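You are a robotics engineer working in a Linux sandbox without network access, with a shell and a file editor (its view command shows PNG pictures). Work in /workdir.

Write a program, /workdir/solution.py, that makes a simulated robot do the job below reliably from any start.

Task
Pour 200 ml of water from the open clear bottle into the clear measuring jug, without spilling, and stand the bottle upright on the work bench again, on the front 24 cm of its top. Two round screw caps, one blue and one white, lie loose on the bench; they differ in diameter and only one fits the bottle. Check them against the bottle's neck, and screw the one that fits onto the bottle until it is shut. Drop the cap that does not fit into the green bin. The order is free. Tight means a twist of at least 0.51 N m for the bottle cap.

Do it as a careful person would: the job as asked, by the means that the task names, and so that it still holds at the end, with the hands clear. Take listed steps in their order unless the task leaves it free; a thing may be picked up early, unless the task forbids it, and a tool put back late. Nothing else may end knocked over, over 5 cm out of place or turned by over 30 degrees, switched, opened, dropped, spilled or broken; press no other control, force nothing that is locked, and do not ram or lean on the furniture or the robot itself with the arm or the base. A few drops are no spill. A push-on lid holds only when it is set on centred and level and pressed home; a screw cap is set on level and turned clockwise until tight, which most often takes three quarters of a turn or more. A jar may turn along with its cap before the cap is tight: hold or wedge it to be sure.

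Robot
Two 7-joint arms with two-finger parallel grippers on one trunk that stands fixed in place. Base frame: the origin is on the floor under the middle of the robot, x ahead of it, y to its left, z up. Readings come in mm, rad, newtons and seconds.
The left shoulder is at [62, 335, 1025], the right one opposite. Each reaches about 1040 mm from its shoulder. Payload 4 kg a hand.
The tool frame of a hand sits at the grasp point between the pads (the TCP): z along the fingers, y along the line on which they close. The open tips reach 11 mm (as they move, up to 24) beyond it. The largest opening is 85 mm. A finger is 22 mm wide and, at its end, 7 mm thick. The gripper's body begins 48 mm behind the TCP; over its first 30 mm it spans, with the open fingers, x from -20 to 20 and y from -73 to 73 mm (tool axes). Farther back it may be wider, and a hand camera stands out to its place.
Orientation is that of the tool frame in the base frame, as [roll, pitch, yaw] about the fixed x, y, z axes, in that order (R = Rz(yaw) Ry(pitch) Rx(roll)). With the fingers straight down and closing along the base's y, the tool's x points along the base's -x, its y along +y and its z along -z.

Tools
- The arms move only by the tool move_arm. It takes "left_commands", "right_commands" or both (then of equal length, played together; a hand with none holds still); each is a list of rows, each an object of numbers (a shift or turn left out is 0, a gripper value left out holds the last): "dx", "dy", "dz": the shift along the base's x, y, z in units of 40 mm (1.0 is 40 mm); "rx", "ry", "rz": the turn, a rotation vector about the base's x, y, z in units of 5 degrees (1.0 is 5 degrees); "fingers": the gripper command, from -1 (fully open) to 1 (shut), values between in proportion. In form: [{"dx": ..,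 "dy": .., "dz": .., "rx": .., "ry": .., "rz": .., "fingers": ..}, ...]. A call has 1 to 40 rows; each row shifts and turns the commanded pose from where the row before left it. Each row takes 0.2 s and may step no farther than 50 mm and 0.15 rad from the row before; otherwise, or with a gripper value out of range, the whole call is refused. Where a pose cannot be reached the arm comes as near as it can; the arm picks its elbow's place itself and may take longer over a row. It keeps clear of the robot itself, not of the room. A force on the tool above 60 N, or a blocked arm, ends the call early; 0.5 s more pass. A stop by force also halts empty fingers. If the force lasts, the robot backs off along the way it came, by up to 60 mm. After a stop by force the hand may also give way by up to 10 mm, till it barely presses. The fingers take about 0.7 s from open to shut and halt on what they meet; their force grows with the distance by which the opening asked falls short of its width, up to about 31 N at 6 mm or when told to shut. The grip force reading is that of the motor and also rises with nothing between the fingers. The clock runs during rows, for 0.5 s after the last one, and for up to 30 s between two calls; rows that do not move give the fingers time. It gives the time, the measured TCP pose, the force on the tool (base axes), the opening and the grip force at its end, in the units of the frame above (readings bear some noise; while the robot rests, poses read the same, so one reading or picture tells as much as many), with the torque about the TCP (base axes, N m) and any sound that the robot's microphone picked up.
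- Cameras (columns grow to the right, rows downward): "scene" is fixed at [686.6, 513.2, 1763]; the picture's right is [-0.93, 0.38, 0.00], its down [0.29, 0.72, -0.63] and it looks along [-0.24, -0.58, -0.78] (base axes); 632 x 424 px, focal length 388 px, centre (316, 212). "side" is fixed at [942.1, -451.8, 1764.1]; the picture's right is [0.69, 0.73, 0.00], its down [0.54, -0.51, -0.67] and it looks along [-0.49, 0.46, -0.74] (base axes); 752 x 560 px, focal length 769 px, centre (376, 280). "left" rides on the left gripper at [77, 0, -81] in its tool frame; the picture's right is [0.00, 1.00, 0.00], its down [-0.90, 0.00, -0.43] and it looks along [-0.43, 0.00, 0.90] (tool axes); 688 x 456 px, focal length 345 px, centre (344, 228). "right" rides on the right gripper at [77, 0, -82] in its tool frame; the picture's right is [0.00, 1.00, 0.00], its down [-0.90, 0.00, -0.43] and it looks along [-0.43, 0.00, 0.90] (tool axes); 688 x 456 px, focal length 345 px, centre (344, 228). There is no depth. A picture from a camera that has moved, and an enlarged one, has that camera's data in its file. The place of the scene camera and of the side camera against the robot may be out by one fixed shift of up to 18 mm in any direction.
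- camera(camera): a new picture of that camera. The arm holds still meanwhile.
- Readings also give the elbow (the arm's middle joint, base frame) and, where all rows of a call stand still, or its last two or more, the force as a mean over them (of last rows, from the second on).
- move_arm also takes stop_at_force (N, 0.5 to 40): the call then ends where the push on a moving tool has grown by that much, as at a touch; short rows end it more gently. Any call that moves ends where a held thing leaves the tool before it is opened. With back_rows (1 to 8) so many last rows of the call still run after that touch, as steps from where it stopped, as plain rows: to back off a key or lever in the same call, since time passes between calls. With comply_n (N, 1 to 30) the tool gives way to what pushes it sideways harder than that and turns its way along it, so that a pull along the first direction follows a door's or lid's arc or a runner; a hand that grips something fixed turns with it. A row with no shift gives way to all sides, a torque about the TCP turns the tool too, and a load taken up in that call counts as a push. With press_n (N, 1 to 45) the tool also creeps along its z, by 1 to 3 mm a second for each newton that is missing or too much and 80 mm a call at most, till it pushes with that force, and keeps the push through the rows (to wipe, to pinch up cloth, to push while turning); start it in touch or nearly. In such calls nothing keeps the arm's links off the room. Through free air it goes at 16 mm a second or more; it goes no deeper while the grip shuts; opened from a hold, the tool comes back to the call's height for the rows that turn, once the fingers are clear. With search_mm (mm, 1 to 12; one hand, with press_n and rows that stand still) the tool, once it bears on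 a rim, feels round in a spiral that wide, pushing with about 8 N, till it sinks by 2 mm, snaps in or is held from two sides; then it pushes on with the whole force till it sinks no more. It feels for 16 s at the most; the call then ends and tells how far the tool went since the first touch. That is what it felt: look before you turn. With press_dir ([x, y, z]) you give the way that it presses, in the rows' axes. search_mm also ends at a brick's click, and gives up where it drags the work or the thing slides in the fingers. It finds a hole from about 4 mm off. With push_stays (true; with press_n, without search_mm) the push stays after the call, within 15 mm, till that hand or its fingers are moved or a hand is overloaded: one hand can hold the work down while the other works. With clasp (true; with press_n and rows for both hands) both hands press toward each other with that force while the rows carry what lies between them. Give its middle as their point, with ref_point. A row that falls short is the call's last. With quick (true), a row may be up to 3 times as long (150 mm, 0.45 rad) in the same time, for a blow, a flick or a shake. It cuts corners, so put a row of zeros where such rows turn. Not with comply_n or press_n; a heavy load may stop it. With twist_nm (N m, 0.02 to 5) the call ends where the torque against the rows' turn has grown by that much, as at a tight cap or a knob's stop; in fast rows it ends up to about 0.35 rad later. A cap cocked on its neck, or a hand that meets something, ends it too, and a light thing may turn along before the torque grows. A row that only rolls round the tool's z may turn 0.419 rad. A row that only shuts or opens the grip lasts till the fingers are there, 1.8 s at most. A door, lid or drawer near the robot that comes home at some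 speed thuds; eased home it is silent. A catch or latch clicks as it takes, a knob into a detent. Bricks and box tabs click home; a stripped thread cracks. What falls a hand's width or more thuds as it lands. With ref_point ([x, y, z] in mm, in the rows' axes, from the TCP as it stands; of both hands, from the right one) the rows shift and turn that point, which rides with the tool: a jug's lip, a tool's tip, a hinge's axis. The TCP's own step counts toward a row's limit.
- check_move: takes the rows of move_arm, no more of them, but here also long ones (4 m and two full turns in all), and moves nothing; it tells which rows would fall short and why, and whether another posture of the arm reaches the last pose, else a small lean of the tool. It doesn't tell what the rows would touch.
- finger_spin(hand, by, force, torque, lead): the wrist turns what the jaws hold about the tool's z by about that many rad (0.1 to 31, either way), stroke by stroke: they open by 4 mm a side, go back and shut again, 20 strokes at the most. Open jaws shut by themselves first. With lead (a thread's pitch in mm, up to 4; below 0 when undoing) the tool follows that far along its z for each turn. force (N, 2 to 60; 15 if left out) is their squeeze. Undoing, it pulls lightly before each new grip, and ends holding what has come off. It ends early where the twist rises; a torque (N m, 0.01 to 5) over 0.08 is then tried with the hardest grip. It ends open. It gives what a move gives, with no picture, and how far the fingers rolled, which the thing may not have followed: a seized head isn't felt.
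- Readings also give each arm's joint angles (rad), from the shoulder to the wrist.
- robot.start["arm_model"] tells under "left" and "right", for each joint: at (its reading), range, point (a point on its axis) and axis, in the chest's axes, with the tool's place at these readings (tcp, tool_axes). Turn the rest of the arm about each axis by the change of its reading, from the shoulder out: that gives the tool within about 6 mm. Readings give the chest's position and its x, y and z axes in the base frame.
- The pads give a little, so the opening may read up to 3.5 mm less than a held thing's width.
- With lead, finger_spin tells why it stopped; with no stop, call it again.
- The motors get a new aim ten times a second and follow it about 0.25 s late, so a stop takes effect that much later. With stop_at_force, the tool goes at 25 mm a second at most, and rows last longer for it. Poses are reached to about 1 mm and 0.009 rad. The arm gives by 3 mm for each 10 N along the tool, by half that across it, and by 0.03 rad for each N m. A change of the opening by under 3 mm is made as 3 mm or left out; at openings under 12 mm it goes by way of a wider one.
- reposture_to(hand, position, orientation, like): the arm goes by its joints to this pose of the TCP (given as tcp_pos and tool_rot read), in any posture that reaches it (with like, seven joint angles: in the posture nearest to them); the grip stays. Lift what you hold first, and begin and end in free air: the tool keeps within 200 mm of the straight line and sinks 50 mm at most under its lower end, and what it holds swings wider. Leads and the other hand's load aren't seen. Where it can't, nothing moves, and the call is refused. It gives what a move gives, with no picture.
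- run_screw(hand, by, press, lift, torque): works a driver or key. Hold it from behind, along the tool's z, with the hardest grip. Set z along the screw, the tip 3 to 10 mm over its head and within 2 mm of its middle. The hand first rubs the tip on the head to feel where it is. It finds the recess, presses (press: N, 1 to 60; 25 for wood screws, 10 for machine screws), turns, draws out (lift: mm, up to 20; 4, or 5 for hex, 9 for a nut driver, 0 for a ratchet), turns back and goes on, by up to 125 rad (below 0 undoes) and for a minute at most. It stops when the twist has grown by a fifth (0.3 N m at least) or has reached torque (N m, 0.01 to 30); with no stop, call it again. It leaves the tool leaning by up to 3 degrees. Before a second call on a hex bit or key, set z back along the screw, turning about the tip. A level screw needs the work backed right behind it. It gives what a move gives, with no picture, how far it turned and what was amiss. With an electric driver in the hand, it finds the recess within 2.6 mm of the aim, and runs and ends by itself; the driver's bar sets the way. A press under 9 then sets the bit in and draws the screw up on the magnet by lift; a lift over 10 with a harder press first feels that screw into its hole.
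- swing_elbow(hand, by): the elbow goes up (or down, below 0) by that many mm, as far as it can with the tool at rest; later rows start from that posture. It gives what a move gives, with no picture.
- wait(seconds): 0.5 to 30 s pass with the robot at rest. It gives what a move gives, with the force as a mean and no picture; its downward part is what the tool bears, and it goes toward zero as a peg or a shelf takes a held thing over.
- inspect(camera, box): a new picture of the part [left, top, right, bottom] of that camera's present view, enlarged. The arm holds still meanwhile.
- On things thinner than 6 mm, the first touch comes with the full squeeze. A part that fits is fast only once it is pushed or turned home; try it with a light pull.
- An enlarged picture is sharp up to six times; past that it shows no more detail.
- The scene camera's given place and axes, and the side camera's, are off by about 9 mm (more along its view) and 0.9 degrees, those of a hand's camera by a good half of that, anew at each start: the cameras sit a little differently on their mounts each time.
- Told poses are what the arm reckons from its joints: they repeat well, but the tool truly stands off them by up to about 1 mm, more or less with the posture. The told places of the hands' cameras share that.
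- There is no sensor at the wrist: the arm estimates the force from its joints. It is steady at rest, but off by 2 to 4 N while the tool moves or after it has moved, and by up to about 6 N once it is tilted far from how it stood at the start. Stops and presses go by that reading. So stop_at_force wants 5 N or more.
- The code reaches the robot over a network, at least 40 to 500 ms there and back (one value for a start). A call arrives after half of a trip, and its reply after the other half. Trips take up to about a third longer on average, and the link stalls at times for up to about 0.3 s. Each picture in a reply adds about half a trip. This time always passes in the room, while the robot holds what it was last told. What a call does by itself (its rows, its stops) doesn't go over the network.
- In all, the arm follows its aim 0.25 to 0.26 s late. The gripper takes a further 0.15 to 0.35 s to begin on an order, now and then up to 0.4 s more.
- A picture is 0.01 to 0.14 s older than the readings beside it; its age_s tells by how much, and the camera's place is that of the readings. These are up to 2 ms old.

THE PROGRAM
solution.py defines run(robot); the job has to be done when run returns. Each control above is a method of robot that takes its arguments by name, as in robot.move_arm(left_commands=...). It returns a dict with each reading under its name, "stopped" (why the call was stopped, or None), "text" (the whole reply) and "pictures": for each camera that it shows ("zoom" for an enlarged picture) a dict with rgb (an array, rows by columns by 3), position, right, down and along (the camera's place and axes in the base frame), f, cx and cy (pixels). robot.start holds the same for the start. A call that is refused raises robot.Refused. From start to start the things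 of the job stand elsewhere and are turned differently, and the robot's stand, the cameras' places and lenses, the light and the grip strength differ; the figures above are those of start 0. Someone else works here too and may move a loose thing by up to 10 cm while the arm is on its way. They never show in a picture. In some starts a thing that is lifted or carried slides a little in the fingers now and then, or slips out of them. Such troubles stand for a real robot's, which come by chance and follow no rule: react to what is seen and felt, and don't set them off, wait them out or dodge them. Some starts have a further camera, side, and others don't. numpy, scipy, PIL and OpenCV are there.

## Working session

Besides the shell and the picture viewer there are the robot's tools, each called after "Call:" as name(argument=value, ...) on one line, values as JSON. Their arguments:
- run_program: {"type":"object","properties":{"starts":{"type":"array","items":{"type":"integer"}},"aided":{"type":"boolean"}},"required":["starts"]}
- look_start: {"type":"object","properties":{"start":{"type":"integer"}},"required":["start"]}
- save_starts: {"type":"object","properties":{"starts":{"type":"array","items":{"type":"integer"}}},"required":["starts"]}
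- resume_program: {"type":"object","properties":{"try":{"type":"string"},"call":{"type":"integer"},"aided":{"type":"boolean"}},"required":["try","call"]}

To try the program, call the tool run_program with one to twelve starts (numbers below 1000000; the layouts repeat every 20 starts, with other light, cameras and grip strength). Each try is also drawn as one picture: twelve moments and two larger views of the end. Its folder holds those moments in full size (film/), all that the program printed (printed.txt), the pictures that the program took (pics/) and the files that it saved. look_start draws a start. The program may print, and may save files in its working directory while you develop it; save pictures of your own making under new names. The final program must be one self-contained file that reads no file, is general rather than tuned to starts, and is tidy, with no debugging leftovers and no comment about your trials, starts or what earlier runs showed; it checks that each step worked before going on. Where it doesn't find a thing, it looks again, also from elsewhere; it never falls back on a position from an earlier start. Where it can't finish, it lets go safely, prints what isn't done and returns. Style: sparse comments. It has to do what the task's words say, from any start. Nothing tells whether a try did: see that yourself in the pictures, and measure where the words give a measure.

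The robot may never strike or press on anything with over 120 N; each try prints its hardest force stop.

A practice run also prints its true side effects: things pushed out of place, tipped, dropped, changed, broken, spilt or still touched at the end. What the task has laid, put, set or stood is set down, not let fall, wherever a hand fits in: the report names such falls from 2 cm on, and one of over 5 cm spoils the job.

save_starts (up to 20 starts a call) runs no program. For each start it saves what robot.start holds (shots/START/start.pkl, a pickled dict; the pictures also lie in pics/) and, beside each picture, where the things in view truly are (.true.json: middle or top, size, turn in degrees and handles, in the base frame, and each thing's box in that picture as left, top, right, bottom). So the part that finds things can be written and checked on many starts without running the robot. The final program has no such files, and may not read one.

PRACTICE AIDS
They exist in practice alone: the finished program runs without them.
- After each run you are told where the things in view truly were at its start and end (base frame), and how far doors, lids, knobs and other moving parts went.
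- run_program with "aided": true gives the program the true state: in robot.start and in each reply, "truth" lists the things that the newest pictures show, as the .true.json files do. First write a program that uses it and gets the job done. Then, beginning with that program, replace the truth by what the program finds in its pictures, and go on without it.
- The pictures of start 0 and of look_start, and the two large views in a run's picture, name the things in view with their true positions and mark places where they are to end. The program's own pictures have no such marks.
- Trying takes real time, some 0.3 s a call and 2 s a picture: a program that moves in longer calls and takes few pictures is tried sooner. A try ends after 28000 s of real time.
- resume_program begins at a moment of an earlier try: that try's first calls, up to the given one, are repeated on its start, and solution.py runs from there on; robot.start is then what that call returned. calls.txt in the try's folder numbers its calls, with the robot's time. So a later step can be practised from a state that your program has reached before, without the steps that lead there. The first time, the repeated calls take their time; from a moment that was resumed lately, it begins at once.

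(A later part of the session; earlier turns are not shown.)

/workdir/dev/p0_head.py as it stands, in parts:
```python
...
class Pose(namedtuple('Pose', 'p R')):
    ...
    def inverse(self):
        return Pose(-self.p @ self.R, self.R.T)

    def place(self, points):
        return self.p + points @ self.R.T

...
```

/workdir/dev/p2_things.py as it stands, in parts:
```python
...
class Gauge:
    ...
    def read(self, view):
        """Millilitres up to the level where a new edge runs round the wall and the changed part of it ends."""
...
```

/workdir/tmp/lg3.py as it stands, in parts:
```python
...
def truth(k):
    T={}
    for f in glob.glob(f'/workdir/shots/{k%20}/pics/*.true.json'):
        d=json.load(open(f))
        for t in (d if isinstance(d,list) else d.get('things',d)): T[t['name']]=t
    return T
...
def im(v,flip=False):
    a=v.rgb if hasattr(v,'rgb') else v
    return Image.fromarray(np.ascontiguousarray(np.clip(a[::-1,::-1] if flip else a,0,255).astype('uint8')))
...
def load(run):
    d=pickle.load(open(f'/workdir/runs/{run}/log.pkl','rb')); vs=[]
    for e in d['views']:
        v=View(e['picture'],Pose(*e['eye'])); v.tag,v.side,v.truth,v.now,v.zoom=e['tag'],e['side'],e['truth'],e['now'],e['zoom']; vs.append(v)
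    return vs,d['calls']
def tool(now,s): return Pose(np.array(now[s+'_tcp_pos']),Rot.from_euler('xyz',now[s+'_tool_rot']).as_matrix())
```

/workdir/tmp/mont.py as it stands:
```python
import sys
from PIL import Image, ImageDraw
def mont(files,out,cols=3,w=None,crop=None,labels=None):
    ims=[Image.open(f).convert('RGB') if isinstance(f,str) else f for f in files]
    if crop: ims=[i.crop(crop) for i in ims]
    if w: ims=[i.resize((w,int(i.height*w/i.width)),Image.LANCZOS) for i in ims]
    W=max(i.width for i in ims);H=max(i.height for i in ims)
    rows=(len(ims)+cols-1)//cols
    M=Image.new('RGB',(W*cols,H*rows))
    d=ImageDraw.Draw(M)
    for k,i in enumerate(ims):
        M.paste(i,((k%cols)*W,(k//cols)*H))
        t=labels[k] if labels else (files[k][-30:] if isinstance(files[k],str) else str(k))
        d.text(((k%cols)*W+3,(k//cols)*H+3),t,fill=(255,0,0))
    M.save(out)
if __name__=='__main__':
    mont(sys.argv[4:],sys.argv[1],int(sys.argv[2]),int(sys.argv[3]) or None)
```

Call:
run_program(starts=[0,1,2,3,4,5,6,7,8,9,10,11], aided=true)

```text
start 0: the simulator could not run this start; take another

start 1: the program ran to its end; ended at 1800 s after 942 calls; force stops 0; side effects: none; picture: runs/010_start1/film.png
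truly, at the start (base frame, mm): water bottle middle [642.0, -76.0, 979.0], turned 180.0 degrees; measuring jug middle [614.0, -323.0, 952.0], turned 165.0 degrees; bench front edge top [550.0, -150.0, 880.0], turned 180.0 degrees; canister cap middle [530.0, -130.0, 888.0], turned 180.0 degrees; passed bin middle [780.0, 150.0, 910.0], turned 180.0 degrees; bottle cap middle [530.0, 70.0, 888.0], turned 180.0 degrees
truly, at the end (base frame, mm): water bottle middle [538.0, 261.0, 979.0], turned 120.0 degrees; measuring jug middle [587.0, -235.0, 952.0], turned 163.0 degrees; bench front edge top [550.0, -150.0, 880.0], turned 180.0 degrees; canister cap middle [805.0, 148.0, 892.0], turned 28.0 degrees; passed bin middle [780.0, 150.0, 910.0], turned 180.0 degrees; green start button middle [745.0, -260.0, 961.0], slid to -0.0 (shut 0.0, open 4.0); tester power switch middle [747.0, -440.0, 966.0], turned to 0.0 degrees (shut 0.0, open 90.0)
truly, parts that move: yellow read button slides from 0 (shut) to 4 (open) mm: -0 at the start, -0 to -0 on the way, -0 at the end; green start button slides from 0 (shut) to 4 (open) mm: -0 at the start, -0 to -0 on the way, -0 at the end; tester power switch turns from 0 (shut) to 90 (open) degrees: 0 at the start, 0 to 0 on the way, 0 at the end; tester lid turns from 0 (shut) to 100 (open) degrees: 100 at the start, 100 to 100 on the way, 100 at the end; test probes slides from 0 (shut) to 3 (open) mm: -0 at the start, -0 to -0 on the way, -0 at the end
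The collar of the neck is 42 mm wide: the blue cap (41 mm) fits, the white cap (48 mm) does not.
Poured 200 ml.
Trouble: the cap does not come tight.
Trouble: the bottle is not to be seen.
Trouble: the bottle is not to be seen.
Not done: shutting the bottle.

start 2: the simulator could not run this start; take another

start 3: the simulator could not run this start; take another

start 4: the program ran to its end; ended at 638 s after 249 calls; force stops 0; side effects: none; picture: runs/010_start4/film.png
truly, at the start (base frame, mm): water bottle middle [569.0, -88.0, 979.0], turned -80.0 degrees; measuring jug middle [581.0, -302.0, 952.0], turned -74.0 degrees; bench front edge top [500.0, -100.0, 880.0], turned 180.0 degrees; canister cap middle [480.0, -80.0, 888.0], turned 180.0 degrees; passed bin middle [693.0, 186.0, 910.0], turned 176.0 degrees; bottle cap middle [480.0, 120.0, 888.0], turned 180.0 degrees; green start button middle [695.0, -210.0, 961.0], slid to -0.0 (shut 0.0, open 4.0)
truly, at the end (base frame, mm): water bottle middle [484.0, 303.0, 979.0], turned -99.0 degrees; measuring jug middle [529.0, -295.0, 952.0], turned -75.0 degrees; bench front edge top [500.0, -100.0, 880.0], turned 180.0 degrees; canister cap middle [669.0, 188.0, 892.0], turned 152.0 degrees; passed bin middle [693.0, 186.0, 910.0], turned 176.0 degrees; bottle cap middle [484.0, 303.0, 1073.0], turned -54.0 degrees; green start button middle [695.0, -210.0, 961.0], slid to -0.0 (shut 0.0, open 4.0); tester power switch middle [697.0, -390.0, 966.0], turned to 0.0 degrees (shut 0.0, open 90.0); rework bin middle [730.0, 335.0, 910.0], turned 180.0 degrees
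truly, parts that move: green start button slides from 0 (shut) to 4 (open) mm: -0 at the start, -0 to -0 on the way, -0 at the end; yellow read button slides from 0 (shut) to 4 (open) mm: -0 at the start, -0 to -0 on the way, -0 at the end; tester power switch turns from 0 (shut) to 90 (open) degrees: 0 at the start, 0 to 0 on the way, 0 at the end; tester lid turns from 0 (shut) to 100 (open) degrees: 100 at the start, 100 to 100 on the way, 100 at the end; test probes slides from 0 (shut) to 3 (open) mm: -0 at the start, -0 to -0 on the way, -0 at the end
The collar of the neck is 42 mm wide: the blue cap (41 mm) fits, the white cap (48 mm) does not.
Poured 200 ml.
The job is done.

start 5: the simulator could not run this start; take another

start 6: the program ran to its end; ended at 902 s after 432 calls; force stops 0; side effects: none; picture: runs/010_start6/film.png
truly, at the start (base frame, mm): water bottle middle [584.0, -74.0, 979.0], turned 177.0 degrees; measuring jug middle [559.0, -263.0, 952.0], turned 95.0 degrees; bench front edge top [500.0, -100.0, 880.0], turned 180.0 degrees; canister cap middle [480.0, -80.0, 888.0], turned 180.0 degrees; passed bin middle [703.0, 172.0, 910.0], turned 35.0 degrees; bottle cap middle [480.0, 120.0, 888.0], turned 180.0 degrees; green start button middle [695.0, -210.0, 961.0], slid to -0.0 (shut 0.0, open 4.0)
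truly, at the end (base frame, mm): water bottle middle [485.0, 304.0, 979.0], turned 120.0 degrees; measuring jug middle [513.0, -317.0, 952.0], turned 95.0 degrees; bench front edge top [500.0, -100.0, 880.0], turned 180.0 degrees; canister cap middle [705.0, 168.0, 892.0], turned 163.0 degrees; passed bin middle [703.0, 172.0, 910.0], turned 35.0 degrees; bottle cap middle [485.0, 304.0, 1073.0], turned -50.0 degrees; green start button middle [695.0, -210.0, 961.0], slid to -0.0 (shut 0.0, open 4.0); tester power switch middle [697.0, -390.0, 966.0], turned to 0.0 degrees (shut 0.0, open 90.0); rework bin middle [730.0, 335.0, 910.0], turned 180.0 degrees
truly, parts that move: green start button slides from 0 (shut) to 4 (open) mm: -0 at the start, -0 to -0 on the way, -0 at the end; yellow read button slides from 0 (shut) to 4 (open) mm: -0 at the start, -0 to -0 on the way, -0 at the end; tester power switch turns from 0 (shut) to 90 (open) degrees: 0 at the start, 0 to 0 on the way, 0 at the end; tester lid turns from 0 (shut) to 100 (open) degrees: 100 at the start, 100 to 100 on the way, 100 at the end; test probes slides from 0 (shut) to 3 (open) mm: -0 at the start, -0 to -0 on the way, -0 at the end
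The collar of the neck is 41 mm wide: the blue cap (41 mm) fits, the white cap (48 mm) does not.
Poured 200 ml.
Trouble: the cap does not go over the neck.
Trouble: the cap does not go over the neck.
The job is done.

start 7: the program did not end by itself; ended at 240 s after 169 calls; force stops 0; side effects: none; picture: runs/010_start7/film.png
truly, at the start (base frame, mm): water bottle middle [603.0, 61.0, 979.0], turned -133.0 degrees; measuring jug middle [545.0, -200.0, 952.0], turned 180.0 degrees; bench front edge top [500.0, -100.0, 880.0], turned 180.0 degrees; canister cap middle [480.0, -80.0, 888.0], turned 180.0 degrees; passed bin middle [730.0, 200.0, 910.0], turned 180.0 degrees; bottle cap middle [480.0, 120.0, 888.0], turned 180.0 degrees; green start button middle [695.0, -210.0, 961.0], slid to -0.0 (shut 0.0, open 4.0)
truly, at the end (base frame, mm): water bottle middle [603.0, 61.0, 979.0], turned -133.0 degrees; measuring jug middle [545.0, -200.0, 952.0], turned 180.0 degrees; bench front edge top [500.0, -100.0, 880.0], turned 180.0 degrees; canister cap middle [480.0, -80.0, 888.0], turned 180.0 degrees; passed bin middle [730.0, 200.0, 910.0], turned 180.0 degrees; bottle cap middle [480.0, 120.0, 888.0], turned 180.0 degrees; yellow read button middle [795.0, 72.0, 914.0], slid to -0.0 (shut 0.0, open 4.0); tester power switch middle [697.0, -390.0, 966.0], turned to 0.0 degrees (shut 0.0, open 90.0); green start button middle [695.0, -210.0, 961.0], slid to -0.0 (shut 0.0, open 4.0); rework bin middle [730.0, 335.0, 910.0], turned 180.0 degrees
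truly, parts that move: green start button slides from 0 (shut) to 4 (open) mm: -0 at the start, -0 to -0 on the way, -0 at the end; yellow read button slides from 0 (shut) to 4 (open) mm: -0 at the start, -0 to -0 on the way, -0 at the end; tester power switch turns from 0 (shut) to 90 (open) degrees: 0 at the start, 0 to 0 on the way, 0 at the end; tester lid turns from 0 (shut) to 100 (open) degrees: 100 at the start, 100 to 100 on the way, 100 at the end; test probes slides from 0 (shut) to 3 (open) mm: -0 at the start, -0 to -0 on the way, -0 at the end
The collar of the neck is 43 mm wide: the blue cap (41 mm) fits, the white cap (48 mm) does not.

start 8: the program ran to its end; ended at 883 s after 367 calls; force stops 0; side effects: none; picture: runs/010_start8/film.png
truly, at the start (base frame, mm): water bottle middle [557.0, -32.0, 979.0], turned -93.0 degrees; measuring jug middle [580.0, -299.0, 952.0], turned 61.0 degrees; bench front edge top [500.0, -150.0, 880.0], turned 180.0 degrees; canister cap middle [480.0, -130.0, 888.0], turned 180.0 degrees; passed bin middle [691.0, 106.0, 910.0], turned 79.0 degrees; bottle cap middle [480.0, 70.0, 888.0], turned 180.0 degrees
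truly, at the end (base frame, mm): water bottle middle [488.0, 263.0, 979.0], turned -102.0 degrees; measuring jug middle [580.0, -299.0, 952.0], turned 61.0 degrees; bench front edge top [500.0, -150.0, 880.0], turned 180.0 degrees; canister cap middle [684.0, 107.0, 892.0], turned 180.0 degrees; passed bin middle [691.0, 106.0, 910.0], turned 79.0 degrees; bottle cap middle [488.0, 263.0, 1073.0], turned -51.0 degrees; green start button middle [695.0, -260.0, 961.0], slid to -0.0 (shut 0.0, open 4.0); tester power switch middle [697.0, -440.0, 966.0], turned to 0.0 degrees (shut 0.0, open 90.0); rework bin middle [730.0, 285.0, 910.0], turned 180.0 degrees
truly, parts that move: yellow read button slides from 0 (shut) to 4 (open) mm: -0 at the start, -0 to -0 on the way, -0 at the end; green start button slides from 0 (shut) to 4 (open) mm: -0 at the start, -0 to -0 on the way, -0 at the end; tester power switch turns from 0 (shut) to 90 (open) degrees: 0 at the start, 0 to 0 on the way, 0 at the end; tester lid turns from 0 (shut) to 100 (open) degrees: 100 at the start, 100 to 100 on the way, 100 at the end; test probes slides from 0 (shut) to 3 (open) mm: -0 at the start, -0 to -0 on the way, -0 at the end
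The collar of the neck is 42 mm wide: the blue cap (41 mm) fits, the white cap (48 mm) does not.
Poured 200 ml.
Trouble: the cap does not go over the neck.
The job is done.

start 9: the program ran to its end; ended at 761 s after 290 calls; force stops 0; side effects: none; picture: runs/010_start9/film.png
truly, at the start (base frame, mm): water bottle middle [621.0, -65.0, 979.0], turned 66.0 degrees; measuring jug middle [578.0, -277.0, 952.0], turned 171.0 degrees; bench front edge top [550.0, -100.0, 880.0], turned 180.0 degrees; canister cap middle [530.0, -80.0, 888.0], turned 180.0 degrees; passed bin middle [684.0, 149.0, 910.0], turned -86.0 degrees; bottle cap middle [530.0, 120.0, 888.0], turned 180.0 degrees
truly, at the end (base frame, mm): water bottle middle [538.0, 342.0, 979.0], turned 41.0 degrees; measuring jug middle [578.0, -277.0, 952.0], turned 171.0 degrees; bench front edge top [550.0, -100.0, 880.0], turned 180.0 degrees; canister cap middle [686.0, 150.0, 892.0], turned 170.0 degrees; passed bin middle [684.0, 149.0, 910.0], turned -86.0 degrees; bottle cap middle [538.0, 342.0, 1073.0], turned -45.0 degrees; green start button middle [745.0, -210.0, 961.0], slid to -0.0 (shut 0.0, open 4.0); tester power switch middle [747.0, -390.0, 966.0], turned to 0.0 degrees (shut 0.0, open 90.0)
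truly, parts that move: yellow read button slides from 0 (shut) to 4 (open) mm: -0 at the start, -0 to -0 on the way, -0 at the end; green start button slides from 0 (shut) to 4 (open) mm: -0 at the start, -0 to -0 on the way, -0 at the end; tester power switch turns from 0 (shut) to 90 (open) degrees: 0 at the start, 0 to 0 on the way, 0 at the end; tester lid turns from 0 (shut) to 100 (open) degrees: 100 at the start, 100 to 100 on the way, 100 at the end
The collar of the neck is 42 mm wide: the blue cap (41 mm) fits, the white cap (48 mm) does not.
Poured 200 ml.
Trouble: the cap does not go over the neck.
The job is done.

start 10: the program did not end by itself; ended at 394 s after 221 calls; force stops 0; side effects: water bottle/cap is still touched; picture: runs/010_start10/film.png
truly, at the start (base frame, mm): water bottle middle [524.0, -120.0, 979.0], turned 114.0 degrees; measuring jug middle [512.0, -298.0, 952.0], turned -149.0 degrees; bench front edge top [450.0, -150.0, 880.0], turned -180.0 degrees; canister cap middle [430.0, -130.0, 888.0], turned -180.0 degrees; passed bin middle [649.0, 117.0, 910.0], turned -147.0 degrees; bottle cap middle [430.0, 70.0, 888.0], turned -180.0 degrees; green start button middle [645.0, -260.0, 961.0], slid to -0.0 (shut 0.0, open 4.0)
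truly, at the end (base frame, mm): water bottle middle [437.0, 263.0, 979.0], turned 104.0 degrees; measuring jug middle [454.0, -250.0, 952.0], turned -149.0 degrees; bench front edge top [450.0, -150.0, 880.0], turned -180.0 degrees; canister cap middle [430.0, -130.0, 888.0], turned -180.0 degrees; passed bin middle [649.0, 117.0, 910.0], turned -147.0 degrees; bottle cap middle [501.0, 112.0, 1150.0], turned 55.0 degrees; green start button middle [645.0, -260.0, 961.0], slid to -0.0 (shut 0.0, open 4.0); tester power switch middle [647.0, -440.0, 966.0], turned to 0.0 degrees (shut 0.0, open 90.0); yellow read button middle [745.0, 22.0, 914.0], slid to -0.0 (shut 0.0, open 4.0); rework bin middle [680.0, 285.0, 910.0], turned -180.0 degrees
truly, parts that move: green start button slides from 0 (shut) to 4 (open) mm: -0 at the start, -0 to -0 on the way, -0 at the end; yellow read button slides from 0 (shut) to 4 (open) mm: -0 at the start, -0 to -0 on the way, -0 at the end; tester power switch turns from 0 (shut) to 90 (open) degrees: 0 at the start, 0 to 0 on the way, 0 at the end; test probes slides from 0 (shut) to 3 (open) mm: -0 at the start, -0 to -0 on the way, -0 at the end; tester lid turns from 0 (shut) to 100 (open) degrees: 100 at the start, 100 to 100 on the way, 100 at the end
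The collar of the neck is 41 mm wide: the blue cap (41 mm) fits, the white cap (48 mm) does not.
Poured 200 ml.
Trouble: the cap does not go over the neck.

start 11: the program ran to its end; ended at 142 s after 86 calls; force stops 0; side effects: water bottle is still touched; picture: runs/010_start11/film.png
truly, at the start (base frame, mm): water bottle middle [564.0, -97.0, 979.0], turned 173.0 degrees; measuring jug middle [562.0, -393.0, 952.0], turned 131.0 degrees; bench front edge top [500.0, -150.0, 880.0], turned 180.0 degrees; canister cap middle [480.0, -130.0, 888.0], turned 180.0 degrees; passed bin middle [730.0, 150.0, 910.0], turned 180.0 degrees; bottle cap middle [480.0, 70.0, 888.0], turned 180.0 degrees
truly, at the end (base frame, mm): water bottle middle [603.0, -315.0, 1165.0], turned -151.0 degrees; measuring jug middle [562.0, -393.0, 952.0], turned 131.0 degrees; bench front edge top [500.0, -150.0, 880.0], turned 180.0 degrees; canister cap middle [480.0, -130.0, 888.0], turned 180.0 degrees; passed bin middle [730.0, 150.0, 910.0], turned 180.0 degrees; green start button middle [695.0, -260.0, 961.0], slid to -0.0 (shut 0.0, open 4.0); tester power switch middle [697.0, -440.0, 966.0], turned to 0.0 degrees (shut 0.0, open 90.0); test probes middle [842.0, -347.0, 960.0], slid to -0.0 (shut 0.0, open 3.0); tester lid middle [964.0, -350.0, 1096.0], turned to 100.0 degrees (shut 0.0, open 100.0)
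truly, parts that move: yellow read button slides from 0 (shut) to 4 (open) mm: -0 at the start, -0 to -0 on the way, -0 at the end; green start button slides from 0 (shut) to 4 (open) mm: -0 at the start, -0 to -0 on the way, -0 at the end; tester power switch turns from 0 (shut) to 90 (open) degrees: 0 at the start, 0 to 0 on the way, 0 at the end; test probes slides from 0 (shut) to 3 (open) mm: -0 at the start, -0 to -0 on the way, -0 at the end; tester lid turns from 0 (shut) to 100 (open) degrees: 100 at the start, 100 to 100 on the way, 100 at the end
The collar of the neck is 42 mm wide: the blue cap (41 mm) fits, the white cap (48 mm) does not.
Trouble: the right hand did not get there: out of reach.
Giving up: the left hand did not get there: stopped in row 2 (left hand): the arm was blocked (hand on the other arm); the commanded pose is now the measured one.
Not done: pouring the water; standing the bottle on the front of the bench; shutting the bottle; putting the other cap into the bin.
```

```bash
cd /workdir; free -m; cat /sys/fs/cgroup/memory.max /sys/fs/cgroup/memory.events 2>/dev/null; ls runs | grep 010; for k in 7 10; do ls runs/010_start$k; tail -3 runs/010_start$k/printed.txt; tail -3 runs/010_start$k/calls.txt | cut -c1-200; done; for k in 4 9 8 6; do echo == $k; cut -c1-200 runs/010_start$k/notes.txt | grep -v "the force on the tool changed"; done
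```

```text
               total        used        free      shared  buff/cache   available
Mem:            3984         358        3503          13         345        3626
Swap:              0           0           0
010_start0
010_start1
010_start10
010_start11
010_start2
010_start3
010_start4
010_start5
010_start6
010_start7
010_start8
010_start9
calls.txt
film
film.png
pics
printed.txt
solution.py
The collar of the neck is 43 mm wide: the blue cap (41 mm) fits, the white cap (48 mm) does not.
167 238.4 s move_arm
168 238.5 s check_move
169 240.3 s move_arm
calls.txt
film
film.png
pics
printed.txt
solution.py
The collar of the neck is 41 mm wide: the blue cap (41 mm) fits, the white cap (48 mm) does not.
Poured 200 ml.
Trouble: the cap does not go over the neck.
219 376.7 s wait
220 381.0 s camera
221 393.6 s check_move
== 4
38.4 #40 survey 879.98 378.0 bottle [ 1.  -0.3] jug [0.1 0.3] green bin [ 1.7 -0.9] blue cap [2.1 0.4] white cap [0.9 0.3] 286 176.19 [20.6, 23.9]
63.1 #47 MISSED attempt/pour/face_jug/approach jug 0.94 0.05 err [55.3 -6. ] view 11
115.0 #95 looked again jug True [ 526.5 -280.7  880. ] err [1.3 0.3]
185.5 #126 bottle lifted 70.8
204.8 #134 gauge [ 527.8 -283.   881.1] 0.53
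250.3 #141 bottle carried 70.8
266.9 #145 touch [487.3 299.4 879.6]
368.6 #178 cap taken [ 0.6  0.1 16. ] 20.38 41.2
377.2 #184 cap in hand [-1.5  0.  -0.3] [-2.2  0.  14.6] [0.  1.6 0. ] 41.2
377.2 #184 neck [486.6 299.8 880. ]
384.1 #186 seat True [ -0.2  -0.5 187.4]
387.1 #189 loose [ 487.8  301.3 1085.6] [[ 1.  0. -0.]
 [ 0.  1.  0.]
 [ 0. -0.  1.]]
409.4 #196 held 69.6 [ -2.9   2.2 203. ] [  1.4   1.6 214.8]
442.4 #198 stopped attempt/shut_bottle the twist at the wrist rose to the torque asked for
442.4 #198 spin the twist at the wrist rose to the torque asked for 4.43 4 [  0.9   1.2 211.6] 61.6
456.4 #199 stopped attempt/shut_bottle the twist at the wrist rose to the torque asked for
456.4 #199 spin the twist at the wrist rose to the torque asked for 0.02 2 [  0.9   1.  212.1] 61.6
457.8 #201 tight [  1.1   1.3 202.5] [-0.9 -0.5  0. ]
597.1 #227 cap taken [ 0.  0. 16.] 23.71 47.6
637.5 #249 real 2355 {'reposture_to': 56, 'check_move': 63, 'camera': 418, 'finger_spin': 91, 'inspect': 56, 'move_arm': 552, 'wait': 628}
== 9
48.8 #40 survey 879.97 427.0 bottle [ 0.6 -0.4] jug [ 0.2 -0.3] green bin [-0.7 -1.1] blue cap [ 0.2 -0.4] white cap [-0.1 -0.6] 172 94.09 [20.6, 23.9]
124.4 #71 bottle lifted 70.7
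136.7 #79 gauge [ 593.6 -278.8  879.8] 0.58
153.3 #86 bottle carried 70.7
171.5 #90 touch [537.6 339.6 879.6]
285.5 #123 cap taken [ 0.3 -0.3 16. ] 20.38 41.3
297.1 #129 cap in hand [-1.3  0.  -0.1] [-4.4  0.  11.5] [0.  5.2 0. ] 41.3
297.1 #129 neck [537.2 340.8 880. ]
304.7 #131 seat True [  0.    0.9 194.6]
310.0 #134 seat True [  1.9   0.7 194.7]
320.1 #137 seat True [  1.1   2.3 194.4]
363.1 #140 seat True [ -0.4   2.2 194.7]
368.8 #143 seat True [ -1.4  -0.5 194.8]
373.6 #146 seat True [ -1.   -1.7 194.6]
378.5 #149 seat True [  2.2  -2.3 194.7]
379.7 #150 TROUBLE shut_bottle the cap does not go over the neck
564.1 #213 cap in hand [-1.  0.  9.] [ 1.1  0.  27.4] [ 0.  -3.1  0. ] 41.3
564.1 #213 neck [537.2 340.7 880. ]
570.7 #215 seat True [ -0.1   0.4 197.6]
575.3 #218 seat True [  2.   -0.4 200. ]
580.1 #221 seat True [  1.2   2.3 197.7]
584.6 #224 seat True [ -1.7   1.5 197.8]
590.7 #227 seat True [ -2.2  -0.8 187.6]
594.0 #230 loose [ 537.9  343.2 1084.9] [[ 1.  0. -0.]
 [ 0.  1.  0.]
 [ 0. -0.  1.]]
617.5 #237 held 71.2 [  0.1   0.5 203. ] [  0.4   1.2 206.9]
651.5 #239 stopped attempt/shut_bottle the twist at the wrist rose to the torque asked for
651.5 #239 spin the twist at the wrist rose to the torque asked for 4.61 4 [  1.5   0.6 210.6] 61.6
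665.1 #240 stopped attempt/shut_bottle the twist at the wrist rose to the torque asked for
665.1 #240 spin the twist at the wrist rose to the torque asked for 0.04 2 [  1.9   1.  210.5] 61.1
667.3 #242 tight [  1.3   1.4 202.1] [-1.  -0.3  0. ]
716.1 #268 cap taken [ 0.4 -0.4 16. ] 23.66 47.7
760.5 #290 real 2608 {'reposture_to': 512, 'inspect': 3, 'wait': 130, 'finger_spin': 90, 'camera': 137, 'check_move': 146, 'move_arm': 1335}
== 8
37.8 #40 survey 879.9 377.0 bottle [-0.1 -0.6] jug [ 0.3 -0.3] green bin [-1.8 -1. ] blue cap [ 0.  -0.6] white cap [0.  0.1] 60 79.51 [20.7, 23.8]
96.5 #65 MISSED attempt/pour/take_bottle/approach white cap 0.88 0.17 err [0.  0.1] view 15
200.7 #121 looked again white cap True [ 479.6 -130.1  879.9] err [-0.4 -0.1]
303.3 #140 bottle lifted 71.3
328.9 #156 gauge [ 573.8 -310.9  879.5] 0.57
347.0 #163 bottle carried 71.3
403.0 #167 touch [487.7 260.9 880.1]
471.2 #200 cap taken [ 0.5 -0.5 16. ] 20.38 41.2
480.3 #206 cap in hand [-3.3  0.  -4.1] [ 4.8  0.  22.7] [ 0. -4.  0.] 41.2
480.3 #206 neck [487.4 262.4 879.9]
485.6 #208 seat True [ -0.2   0.5 205.4]
489.1 #211 seat True [  2.1   0.5 205.7]
492.6 #214 seat True [  1.5   1.3 204.9]
496.2 #217 seat True [ -0.6   2.3 204.9]
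499.6 #220 seat True [ -1.6  -0.2 204.8]
503.1 #223 seat True [ -1.   -1.2 204.8]
507.2 #226 seat True [  1.9  -1.3 205.1]
508.2 #227 TROUBLE shut_bottle the cap does not go over the neck
704.8 #290 cap in hand [-3.6  0.  -4.8] [-7.   0.   6.8] [0.  5.6 0. ] 41.2
704.8 #290 neck [486.7 262.3 879.9]
710.1 #292 seat True [ -0.2   0.1 196. ]
714.1 #295 seat True [  3.2  -0.5 195.9]
719.2 #298 seat True [  1.4   1.7 196. ]
723.4 #301 seat True [ -0.9   2.  195.7]
728.3 #304 seat True [ -2.5  -0.7 185.7]
731.2 #307 loose [ 488.3  264.3 1085.9] [[ 1.  0. -0.]
 [ 0.  1.  0.]
 [ 0. -0.  1.]]
753.0 #314 held 71.3 [  0.1   0.2 203. ] [ -1.4   0.  214.8]
786.3 #316 stopped attempt/shut_bottle the twist at the wrist rose to the torque asked for
786.3 #316 spin the twist at the wrist rose to the torque asked for 4.17 4 [  0.3   1.  212.1] 61.2
800.3 #317 stopped attempt/shut_bottle the twist at the wrist rose to the torque asked for
800.3 #317 spin the twist at the wrist rose to the torque asked for 0.02 2 [  1.    0.5 212.4] 61.2
801.8 #319 tight [  1.4   0.9 202.1] [-1.1 -0.4  0. ]
844.1 #345 cap taken [ 0.2  0.2 16. ] 23.58 47.6
882.8 #367 real 2730 {'inspect': 2, 'move_arm': 1034, 'check_move': 171, 'wait': 302, 'finger_spin': 88, 'camera': 699, 'reposture_to': 123}
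== 6
34.3 #40 survey 878.59 376.0 bottle [ 0.1 -1. ] jug [-0.5 -0.9] green bin [-0.7  0.8] blue cap [-0.2 -0.7] white cap [-0.6 -1. ] 94 35.13 [20.6, 23.8]
57.5 #47 MISSED attempt/pour/face_jug/approach jug 1.0 0.04 err [45.5 53.3] view 11
103.9 #95 looked again jug True [ 513.2 -332.4  878.6] err [-1. -1.]
167.0 #126 bottle lifted 69.2
177.0 #134 gauge [ 514.7 -331.9  879.8] 0.43
190.6 #141 bottle carried 69.2
208.6 #145 touch [485.7 300.1 878.9]
306.5 #178 cap taken [-0.1  0.4 16. ] 20.6 41.2
314.3 #184 cap in hand [-7.4  0.  -8.6] [-12.1   0.   -0.5] [ 0.  11.6  0. ] 41.2
314.3 #184 neck [484.1 302.5 878.6]
320.4 #186 seat False [  0.   -0.  182.1]
324.8 #189 seat False [  2.8  -0.1 182.4]
329.1 #192 seat False [  1.6   2.3 182.1]
334.6 #195 seat False [ -1.    1.2 182.4]
338.9 #198 seat False [ -1.9  -0.7 182.4]
344.1 #201 seat False [ -0.3  -1.9 182.5]
352.1 #204 seat False [  1.1  -1.6 183.3]
353.4 #205 TROUBLE shut_bottle the cap does not go over the neck
505.2 #268 cap in hand [-0.3  0.   2.2] [ 0.4  0.  18.7] [ 0.  -0.3  0. ] 41.2
505.2 #268 neck [484.6 302.7 878.6]
511.2 #270 seat False [  0.1   0.2 184.4]
522.3 #273 seat False [  2.4   0.3 184.2]
533.1 #276 seat False [  1.5   2.1 184.4]
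580.7 #279 seat False [ -0.8   1.9 184.5]
615.5 #282 seat False [ -1.3  -0.1 184.5]
620.1 #285 seat False [ -0.2  -1.8 184.4]
624.5 #288 seat False [  2.2  -2.1 184.5]
625.6 #289 TROUBLE shut_bottle the cap does not go over the neck
730.3 #352 cap in hand [2.5 0.  5. ] [ 6.4  0.  28.3] [ 0.  -7.4  0. ] 41.2
730.3 #352 neck [484.5 302.3 878.6]
736.3 #354 seat True [ -0.4   0.8 195.9]
740.2 #357 seat True [  2.9  -0.3 195.8]
744.0 #360 seat True [  1.6   2.  196.1]
747.8 #363 seat True [ -0.7   1.9 195.9]
751.6 #366 seat True [ -2.1  -0.4 195.9]
755.9 #369 seat True [ -1.6  -2.  186.2]
758.7 #372 loose [ 485.5  303.3 1084.3] [[ 1.  0. -0.]
 [ 0.  1.  0.]
 [ 0. -0.  1.]]
780.1 #379 held 70.8 [ -2.1   0.7 203. ] [ -0.6  -0.9 215.6]
811.8 #381 stopped attempt/shut_bottle the twist at the wrist rose to the torque asked for
811.8 #381 spin the twist at the wrist rose to the torque asked for 4.59 4 [  2.1   1.2 211.3] 61.6
825.4 #382 stopped attempt/shut_bottle the twist at the wrist rose to the torque asked for
825.4 #382 spin the twist at the wrist rose to the torque asked for 0.02 2 [  2.5   1.3 211.8] 61.6
826.6 #384 tight [  1.2   1.4 202.2] [-0.8 -0.4  0. ]
866.5 #410 cap taken [-0.3 -0.4 16. ] 23.92 47.6
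901.7 #432 real 2901 {'finger_spin': 83, 'check_move': 159, 'wait': 170, 'inspect': 2, 'reposture_to': 216, 'move_arm': 1400, 'camera': 153}
```

```bash
cd /workdir; for k in 11 1; do echo == $k; cut -c1-220 runs/010_start$k/notes.txt | grep -v "the force on the tool changed" | head -60; done; awk '{print $4}' runs/010_start7/calls.txt | tr '\n' ' ' | sed 's/check_move/c/g; s/move_arm/m/g; s/camera/P/g; s/wait/w/g'
```

```text
== 11
41.1 #40 survey 879.54 377.0 bottle [0.  0.8] jug [0.6 0.8] green bin [0.3 0.4] blue cap [-0.2  0.5] white cap [-0.4  0.4] 132 180.0 [20.6, 23.8]
114.6 #71 bottle lifted 71.0
127.3 #79 gauge [ 572.9 -403.   880. ] 0.66
139.3 #84 TROUBLE pour the right hand did not get there: out of reach
141.8 #86 stopped attempt/clear_hands/withdraw stopped in row 2 (left hand): the arm was blocked (hand on the other arm); the commanded pose is now the measured one
141.8 #86 real 330 {'move_arm': 154, 'reposture_to': 19, 'inspect': 4, 'camera': 55, 'wait': 40, 'check_move': 29}
== 1
39.3 #40 survey 879.82 427.0 bottle [0.9 0.8] jug [ 0.1 -0.2] green bin [-0.3 -0.6] blue cap [0.1 0.3] white cap [-0.1  0.1] 164 178.0 [20.6, 23.9]
63.8 #47 MISSED attempt/pour/face_jug/approach jug 1.0 0.06 err [ 28.8 -85.9] view 11
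115.9 #95 looked again jug True [ 601.5 -239.1  879.8] err [0.6 0.1]
183.8 #126 bottle lifted 69.6
194.0 #134 gauge [ 602.  -238.3  880.8] 0.44
206.5 #141 bottle carried 69.6
223.9 #145 touch [538.3 259.1 879.6]
294.3 #178 cap taken [ 0.3  0.3 16. ] 20.42 41.2
350.7 #184 cap in hand [-7.1  0.  -5.1] [-7.5  0.   7.7] [0.  8.4 0. ] 41.2
350.7 #184 neck [537.7 260.1 879.8]
356.5 #186 seat True [ -0.2  -0.3 190.4]
359.3 #189 loose [ 538.9  260.7 1084.3] [[ 1.  -0.  -0. ]
 [-0.   1.  -0.1]
 [ 0.   0.1  1. ]]
382.0 #196 held 71.2 [ -0.6  -0.3 203. ] [  3.1   2.4 225.7]
398.3 #198 stopped attempt/shut_bottle the twist at the wrist rose to the torque asked for
398.3 #198 spin the twist at the wrist rose to the torque asked for 0.37 2 [  0.1   0.5 213.2] 54.0
414.0 #199 stopped attempt/shut_bottle the twist at the wrist rose to the torque asked for
414.0 #199 spin the twist at the wrist rose to the torque asked for 0.37 2 [  0.8   0.9 213.3] 54.0
428.8 #200 stopped attempt/shut_bottle the twist at the wrist rose to the torque asked for
428.8 #200 spin the twist at the wrist rose to the torque asked for 0.37 2 [  1.5   1.3 213.2] 54.4
459.9 #201 stopped attempt/shut_bottle the twist at the wrist rose to the torque asked for
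459.9 #201 spin the twist at the wrist rose to the torque asked for 2.48 4 [  0.6   1.3 212.7] 53.6
459.9 #201 TROUBLE shut_bottle the cap does not come tight
798.2 #353 MISSED attempt/shut_bottle/approach bottle 1.0 0.1 err [3.5 3.3] view 73
1003.6 #487 looked again bottle False [541.5 264.3 879.8] err [3.5 3.3]
1003.6 #487 TROUBLE shut_bottle the bottle is not to be seen
1237.1 #635 MISSED attempt/shut_bottle/approach bottle 1.0 0.11 err [4.3 1.8] view 136
1436.5 #769 looked again bottle False [542.3 262.8 879.8] err [4.3 1.8]
1436.5 #769 TROUBLE shut_bottle the bottle is not to be seen
1755.4 #920 cap taken [ 0.2  0.5 16. ] 23.73 47.6
1800.2 #942 real 4308 {'check_move': 299, 'finger_spin': 144, 'wait': 523, 'camera': 439, 'reposture_to': 236, 'inspect': 2, 'move_arm': 1373}
w P c m w P c m w P c m w P c m w P c m w P c m w P c m w P c m w P c m w P c m c m w P m c m m c m w P c c m w P c m w P c m w P c m w P c m w P c c m w P c m w P c m w P c m w P c m c m w P m w P m c m reposture_to m c m w P m w P m c m m c m c m reposture_to m w P c c m w P c m w P c m w P c m w P c m w P c c m w P c m w P c m w P c m w P c m c m reposture_to m c m 
```

```bash
cd /workdir; cat > tmp/q.py <<'E'
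exec(open('tmp/lg3.py').read())
ims=[];lab=[]
for k in (4,9,8,6,1):
    vs,calls=load(f'010_start{k}')
    for i,v in enumerate(vs):
        if v.side=='left' and 30<v.now['left_grip_width']<45 and ('take_cap' in v.tag[-10:] or 'seat_cap/approach' in v.tag):
            t=v.truth['bottle cap']; T=tool(v.now,'left')
            print(k,i,v.tag[-25:],T.inverse.place(np.array(t['centre'])),t['tilt'],v.now['left_grip_width'])
            ims.append(im(v).crop((224,100,464,400))); lab.append(f'{k}/{i}')
    del vs
mont(ims[:18],'tmp/m1.png',6,labels=lab)
E
python3 tmp/q.py
```

```text
4 37 _bottle/seat_cap/take_cap [-0.7   0.05 18.  ] 0 41.2
4 38 _bottle/seat_cap/approach [-0.31 -0.28 18.3 ] 0 41.2
9 25 _bottle/seat_cap/take_cap [-0.83 -0.63 17.9 ] 0 41.3
9 26 _bottle/seat_cap/approach [-0.57  0.07 17.4 ] 0 41.3
9 37 _bottle/seat_cap/approach [-0.78  0.25 10.07] 5 41.3
8 41 _bottle/seat_cap/take_cap [-0.29  0.14 18.  ] 0 41.2
8 42 _bottle/seat_cap/approach [ 0.05  0.34 17.5 ] 0 41.2
8 53 _bottle/seat_cap/approach [-0.41 -0.31 18.29] 3 41.2
6 37 _bottle/seat_cap/take_cap [ 1.02  0.25 16.6 ] 0 41.2
6 38 _bottle/seat_cap/approach [ 1.04  0.15 16.8 ] 0 41.2
6 49 _bottle/seat_cap/approach [ 0.43 -0.07 17.03] 12 41.2
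6 60 _bottle/seat_cap/approach [ 0.95 -0.33 17.01] 11 41.2
1 37 _bottle/seat_cap/take_cap [ 0.5   0.24 17.9 ] 0 41.2
1 38 _bottle/seat_cap/approach [ 0.24  0.39 17.8 ] 0 41.2
```

View /workdir/tmp/m1.png

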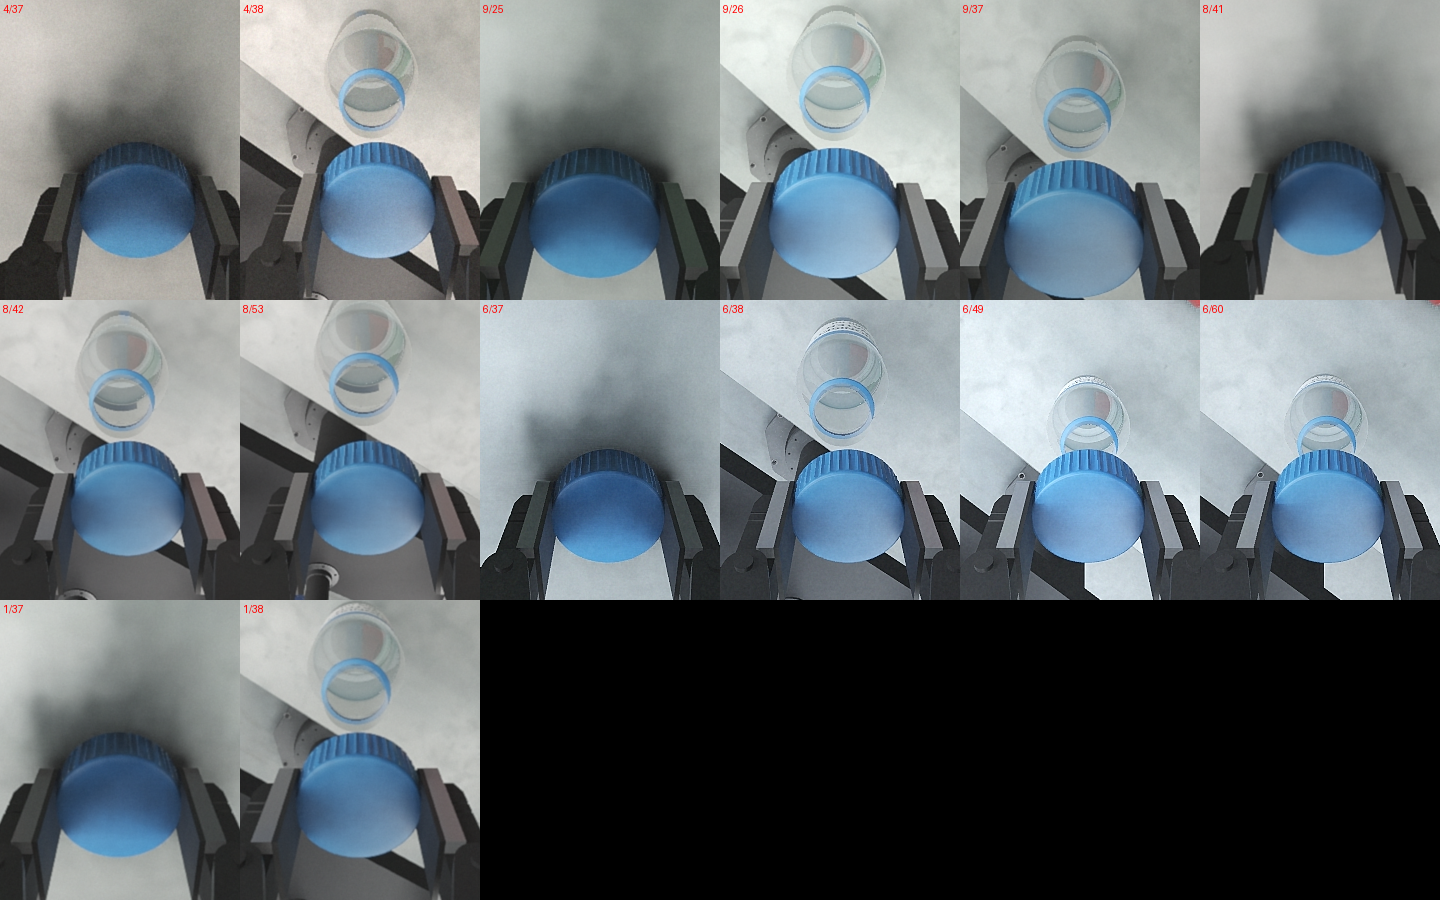

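```bash
cd /workdir; cat > tmp/q.py <<'E'
exec(open('tmp/lg3.py').read())
ims=[];lab=[]
vs,calls=load('010_start1')
for i in (39,40,41,42,44,73):
    v=vs[i]; t=v.truth['bottle cap']; print(i,v.tag[-30:],t['centre'],t['tilt'],t['yaw'],v.truth['water bottle']['centre'],v.truth['water bottle']['tilt'])
    ims.append(im(v).crop((184,80,504,400))); lab.append(f'1/{i}')
del vs
vs,calls=load('010_start4')
for i in (39,40,41):
    v=vs[i]; t=v.truth['bottle cap']; print(i,v.tag[-30:],t['centre'],t['tilt'],t['yaw'],v.truth['water bottle']['centre'],v.truth['water bottle']['tilt'])
    ims.append(im(v).crop((184,80,504,400))); lab.append(f'4/{i}')
mont(ims,'tmp/m1.png',5,labels=lab)
vs,calls=load('010_start11')
for c in calls[-9:]:
    r=c[4]; print(c[0],c[1],c[2][-40:],[r.get(k) for k in ('left_tcp_pos','right_tcp_pos','left_elbow','right_elbow')],r['stopped'])
E
python3 tmp/q.py
```

```text
39 ttempt/shut_bottle/cap_on_neck [772.0, 545.0, 895.0] 14 -158.0 [538.0, 260.0, 979.0] 0
40 ttempt/shut_bottle/cap_on_neck [772.0, 545.0, 895.0] 14 -158.0 [538.0, 261.0, 979.0] 0
41 attempt/survey/views_round [772.0, 545.0, 895.0] 14 -158.0 [538.0, 261.0, 979.0] 0
42 attempt/survey/views_round [772.0, 545.0, 895.0] 14 -158.0 [538.0, 261.0, 979.0] 0
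44 attempt/survey/views_round [772.0, 545.0, 895.0] 14 -158.0 [538.0, 261.0, 979.0] 0
73 attempt/shut_bottle/approach [772.0, 545.0, 895.0] 14 -158.0 [538.0, 261.0, 979.0] 0
39 ttempt/shut_bottle/cap_on_neck [487.0, 301.0, 1076.0] 0 -143.0 [487.0, 301.0, 979.0] 0
40 ttempt/shut_bottle/cap_on_neck [485.0, 303.0, 1077.0] 0 -142.0 [485.0, 303.0, 979.0] 0
41 ttempt/shut_bottle/cap_on_neck [484.0, 303.0, 1073.0] 0 -54.0 [484.0, 303.0, 979.0] 0
wait right attempt/pour [[632.1, -299.4, 1099.5], [472.1, -524.7, 976.7], [53.1, -73.0, 1147.0], [292.1, -436.0, 1360.1]] None
inspect right attempt/pour [None, None, None, None] None
move_arm left attempt/pour [[630.7, -301.4, 1099.2], [472.1, -524.7, 976.7], [53.9, -71.1, 1153.9], [292.1, -436.0, 1360.1]] None
move_arm left attempt/pour [[593.7, -364.3, 1152.0], [472.1, -524.7, 976.7], [63.0, -45.1, 1216.0], [292.1, -436.0, 1360.1]] None
move_arm right attempt/pour/withdraw [[594.1, -364.4, 1151.6], [470.2, -525.8, 1126.3], [64.1, -45.1, 1216.9], [232.9, -405.1, 1401.0]] None
check_move right attempt/pour/withdraw [None, None, None, None] None
move_arm right attempt/pour/withdraw [[602.8, -316.0, 1168.3], [443.7, -319.4, 1204.9], [66.9, -12.0, 1268.9], [140.0, -300.0, 1436.9]] None
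move_arm right attempt/clear_hands [[602.8, -316.1, 1168.3], [443.3, -319.0, 1204.7], [66.9, -12.0, 1268.9], [141.0, -300.0, 1437.1]] None
move_arm left attempt/clear_hands/withdraw [[600.1, -317.5, 1167.8], [442.2, -319.0, 1207.5], [68.1, -11.1, 1272.0], [142.0, -299.9, 1436.0]] stopped in row 2 (left hand): the arm was blocked (hand on the other arm); the commanded pose is now the measured one
```

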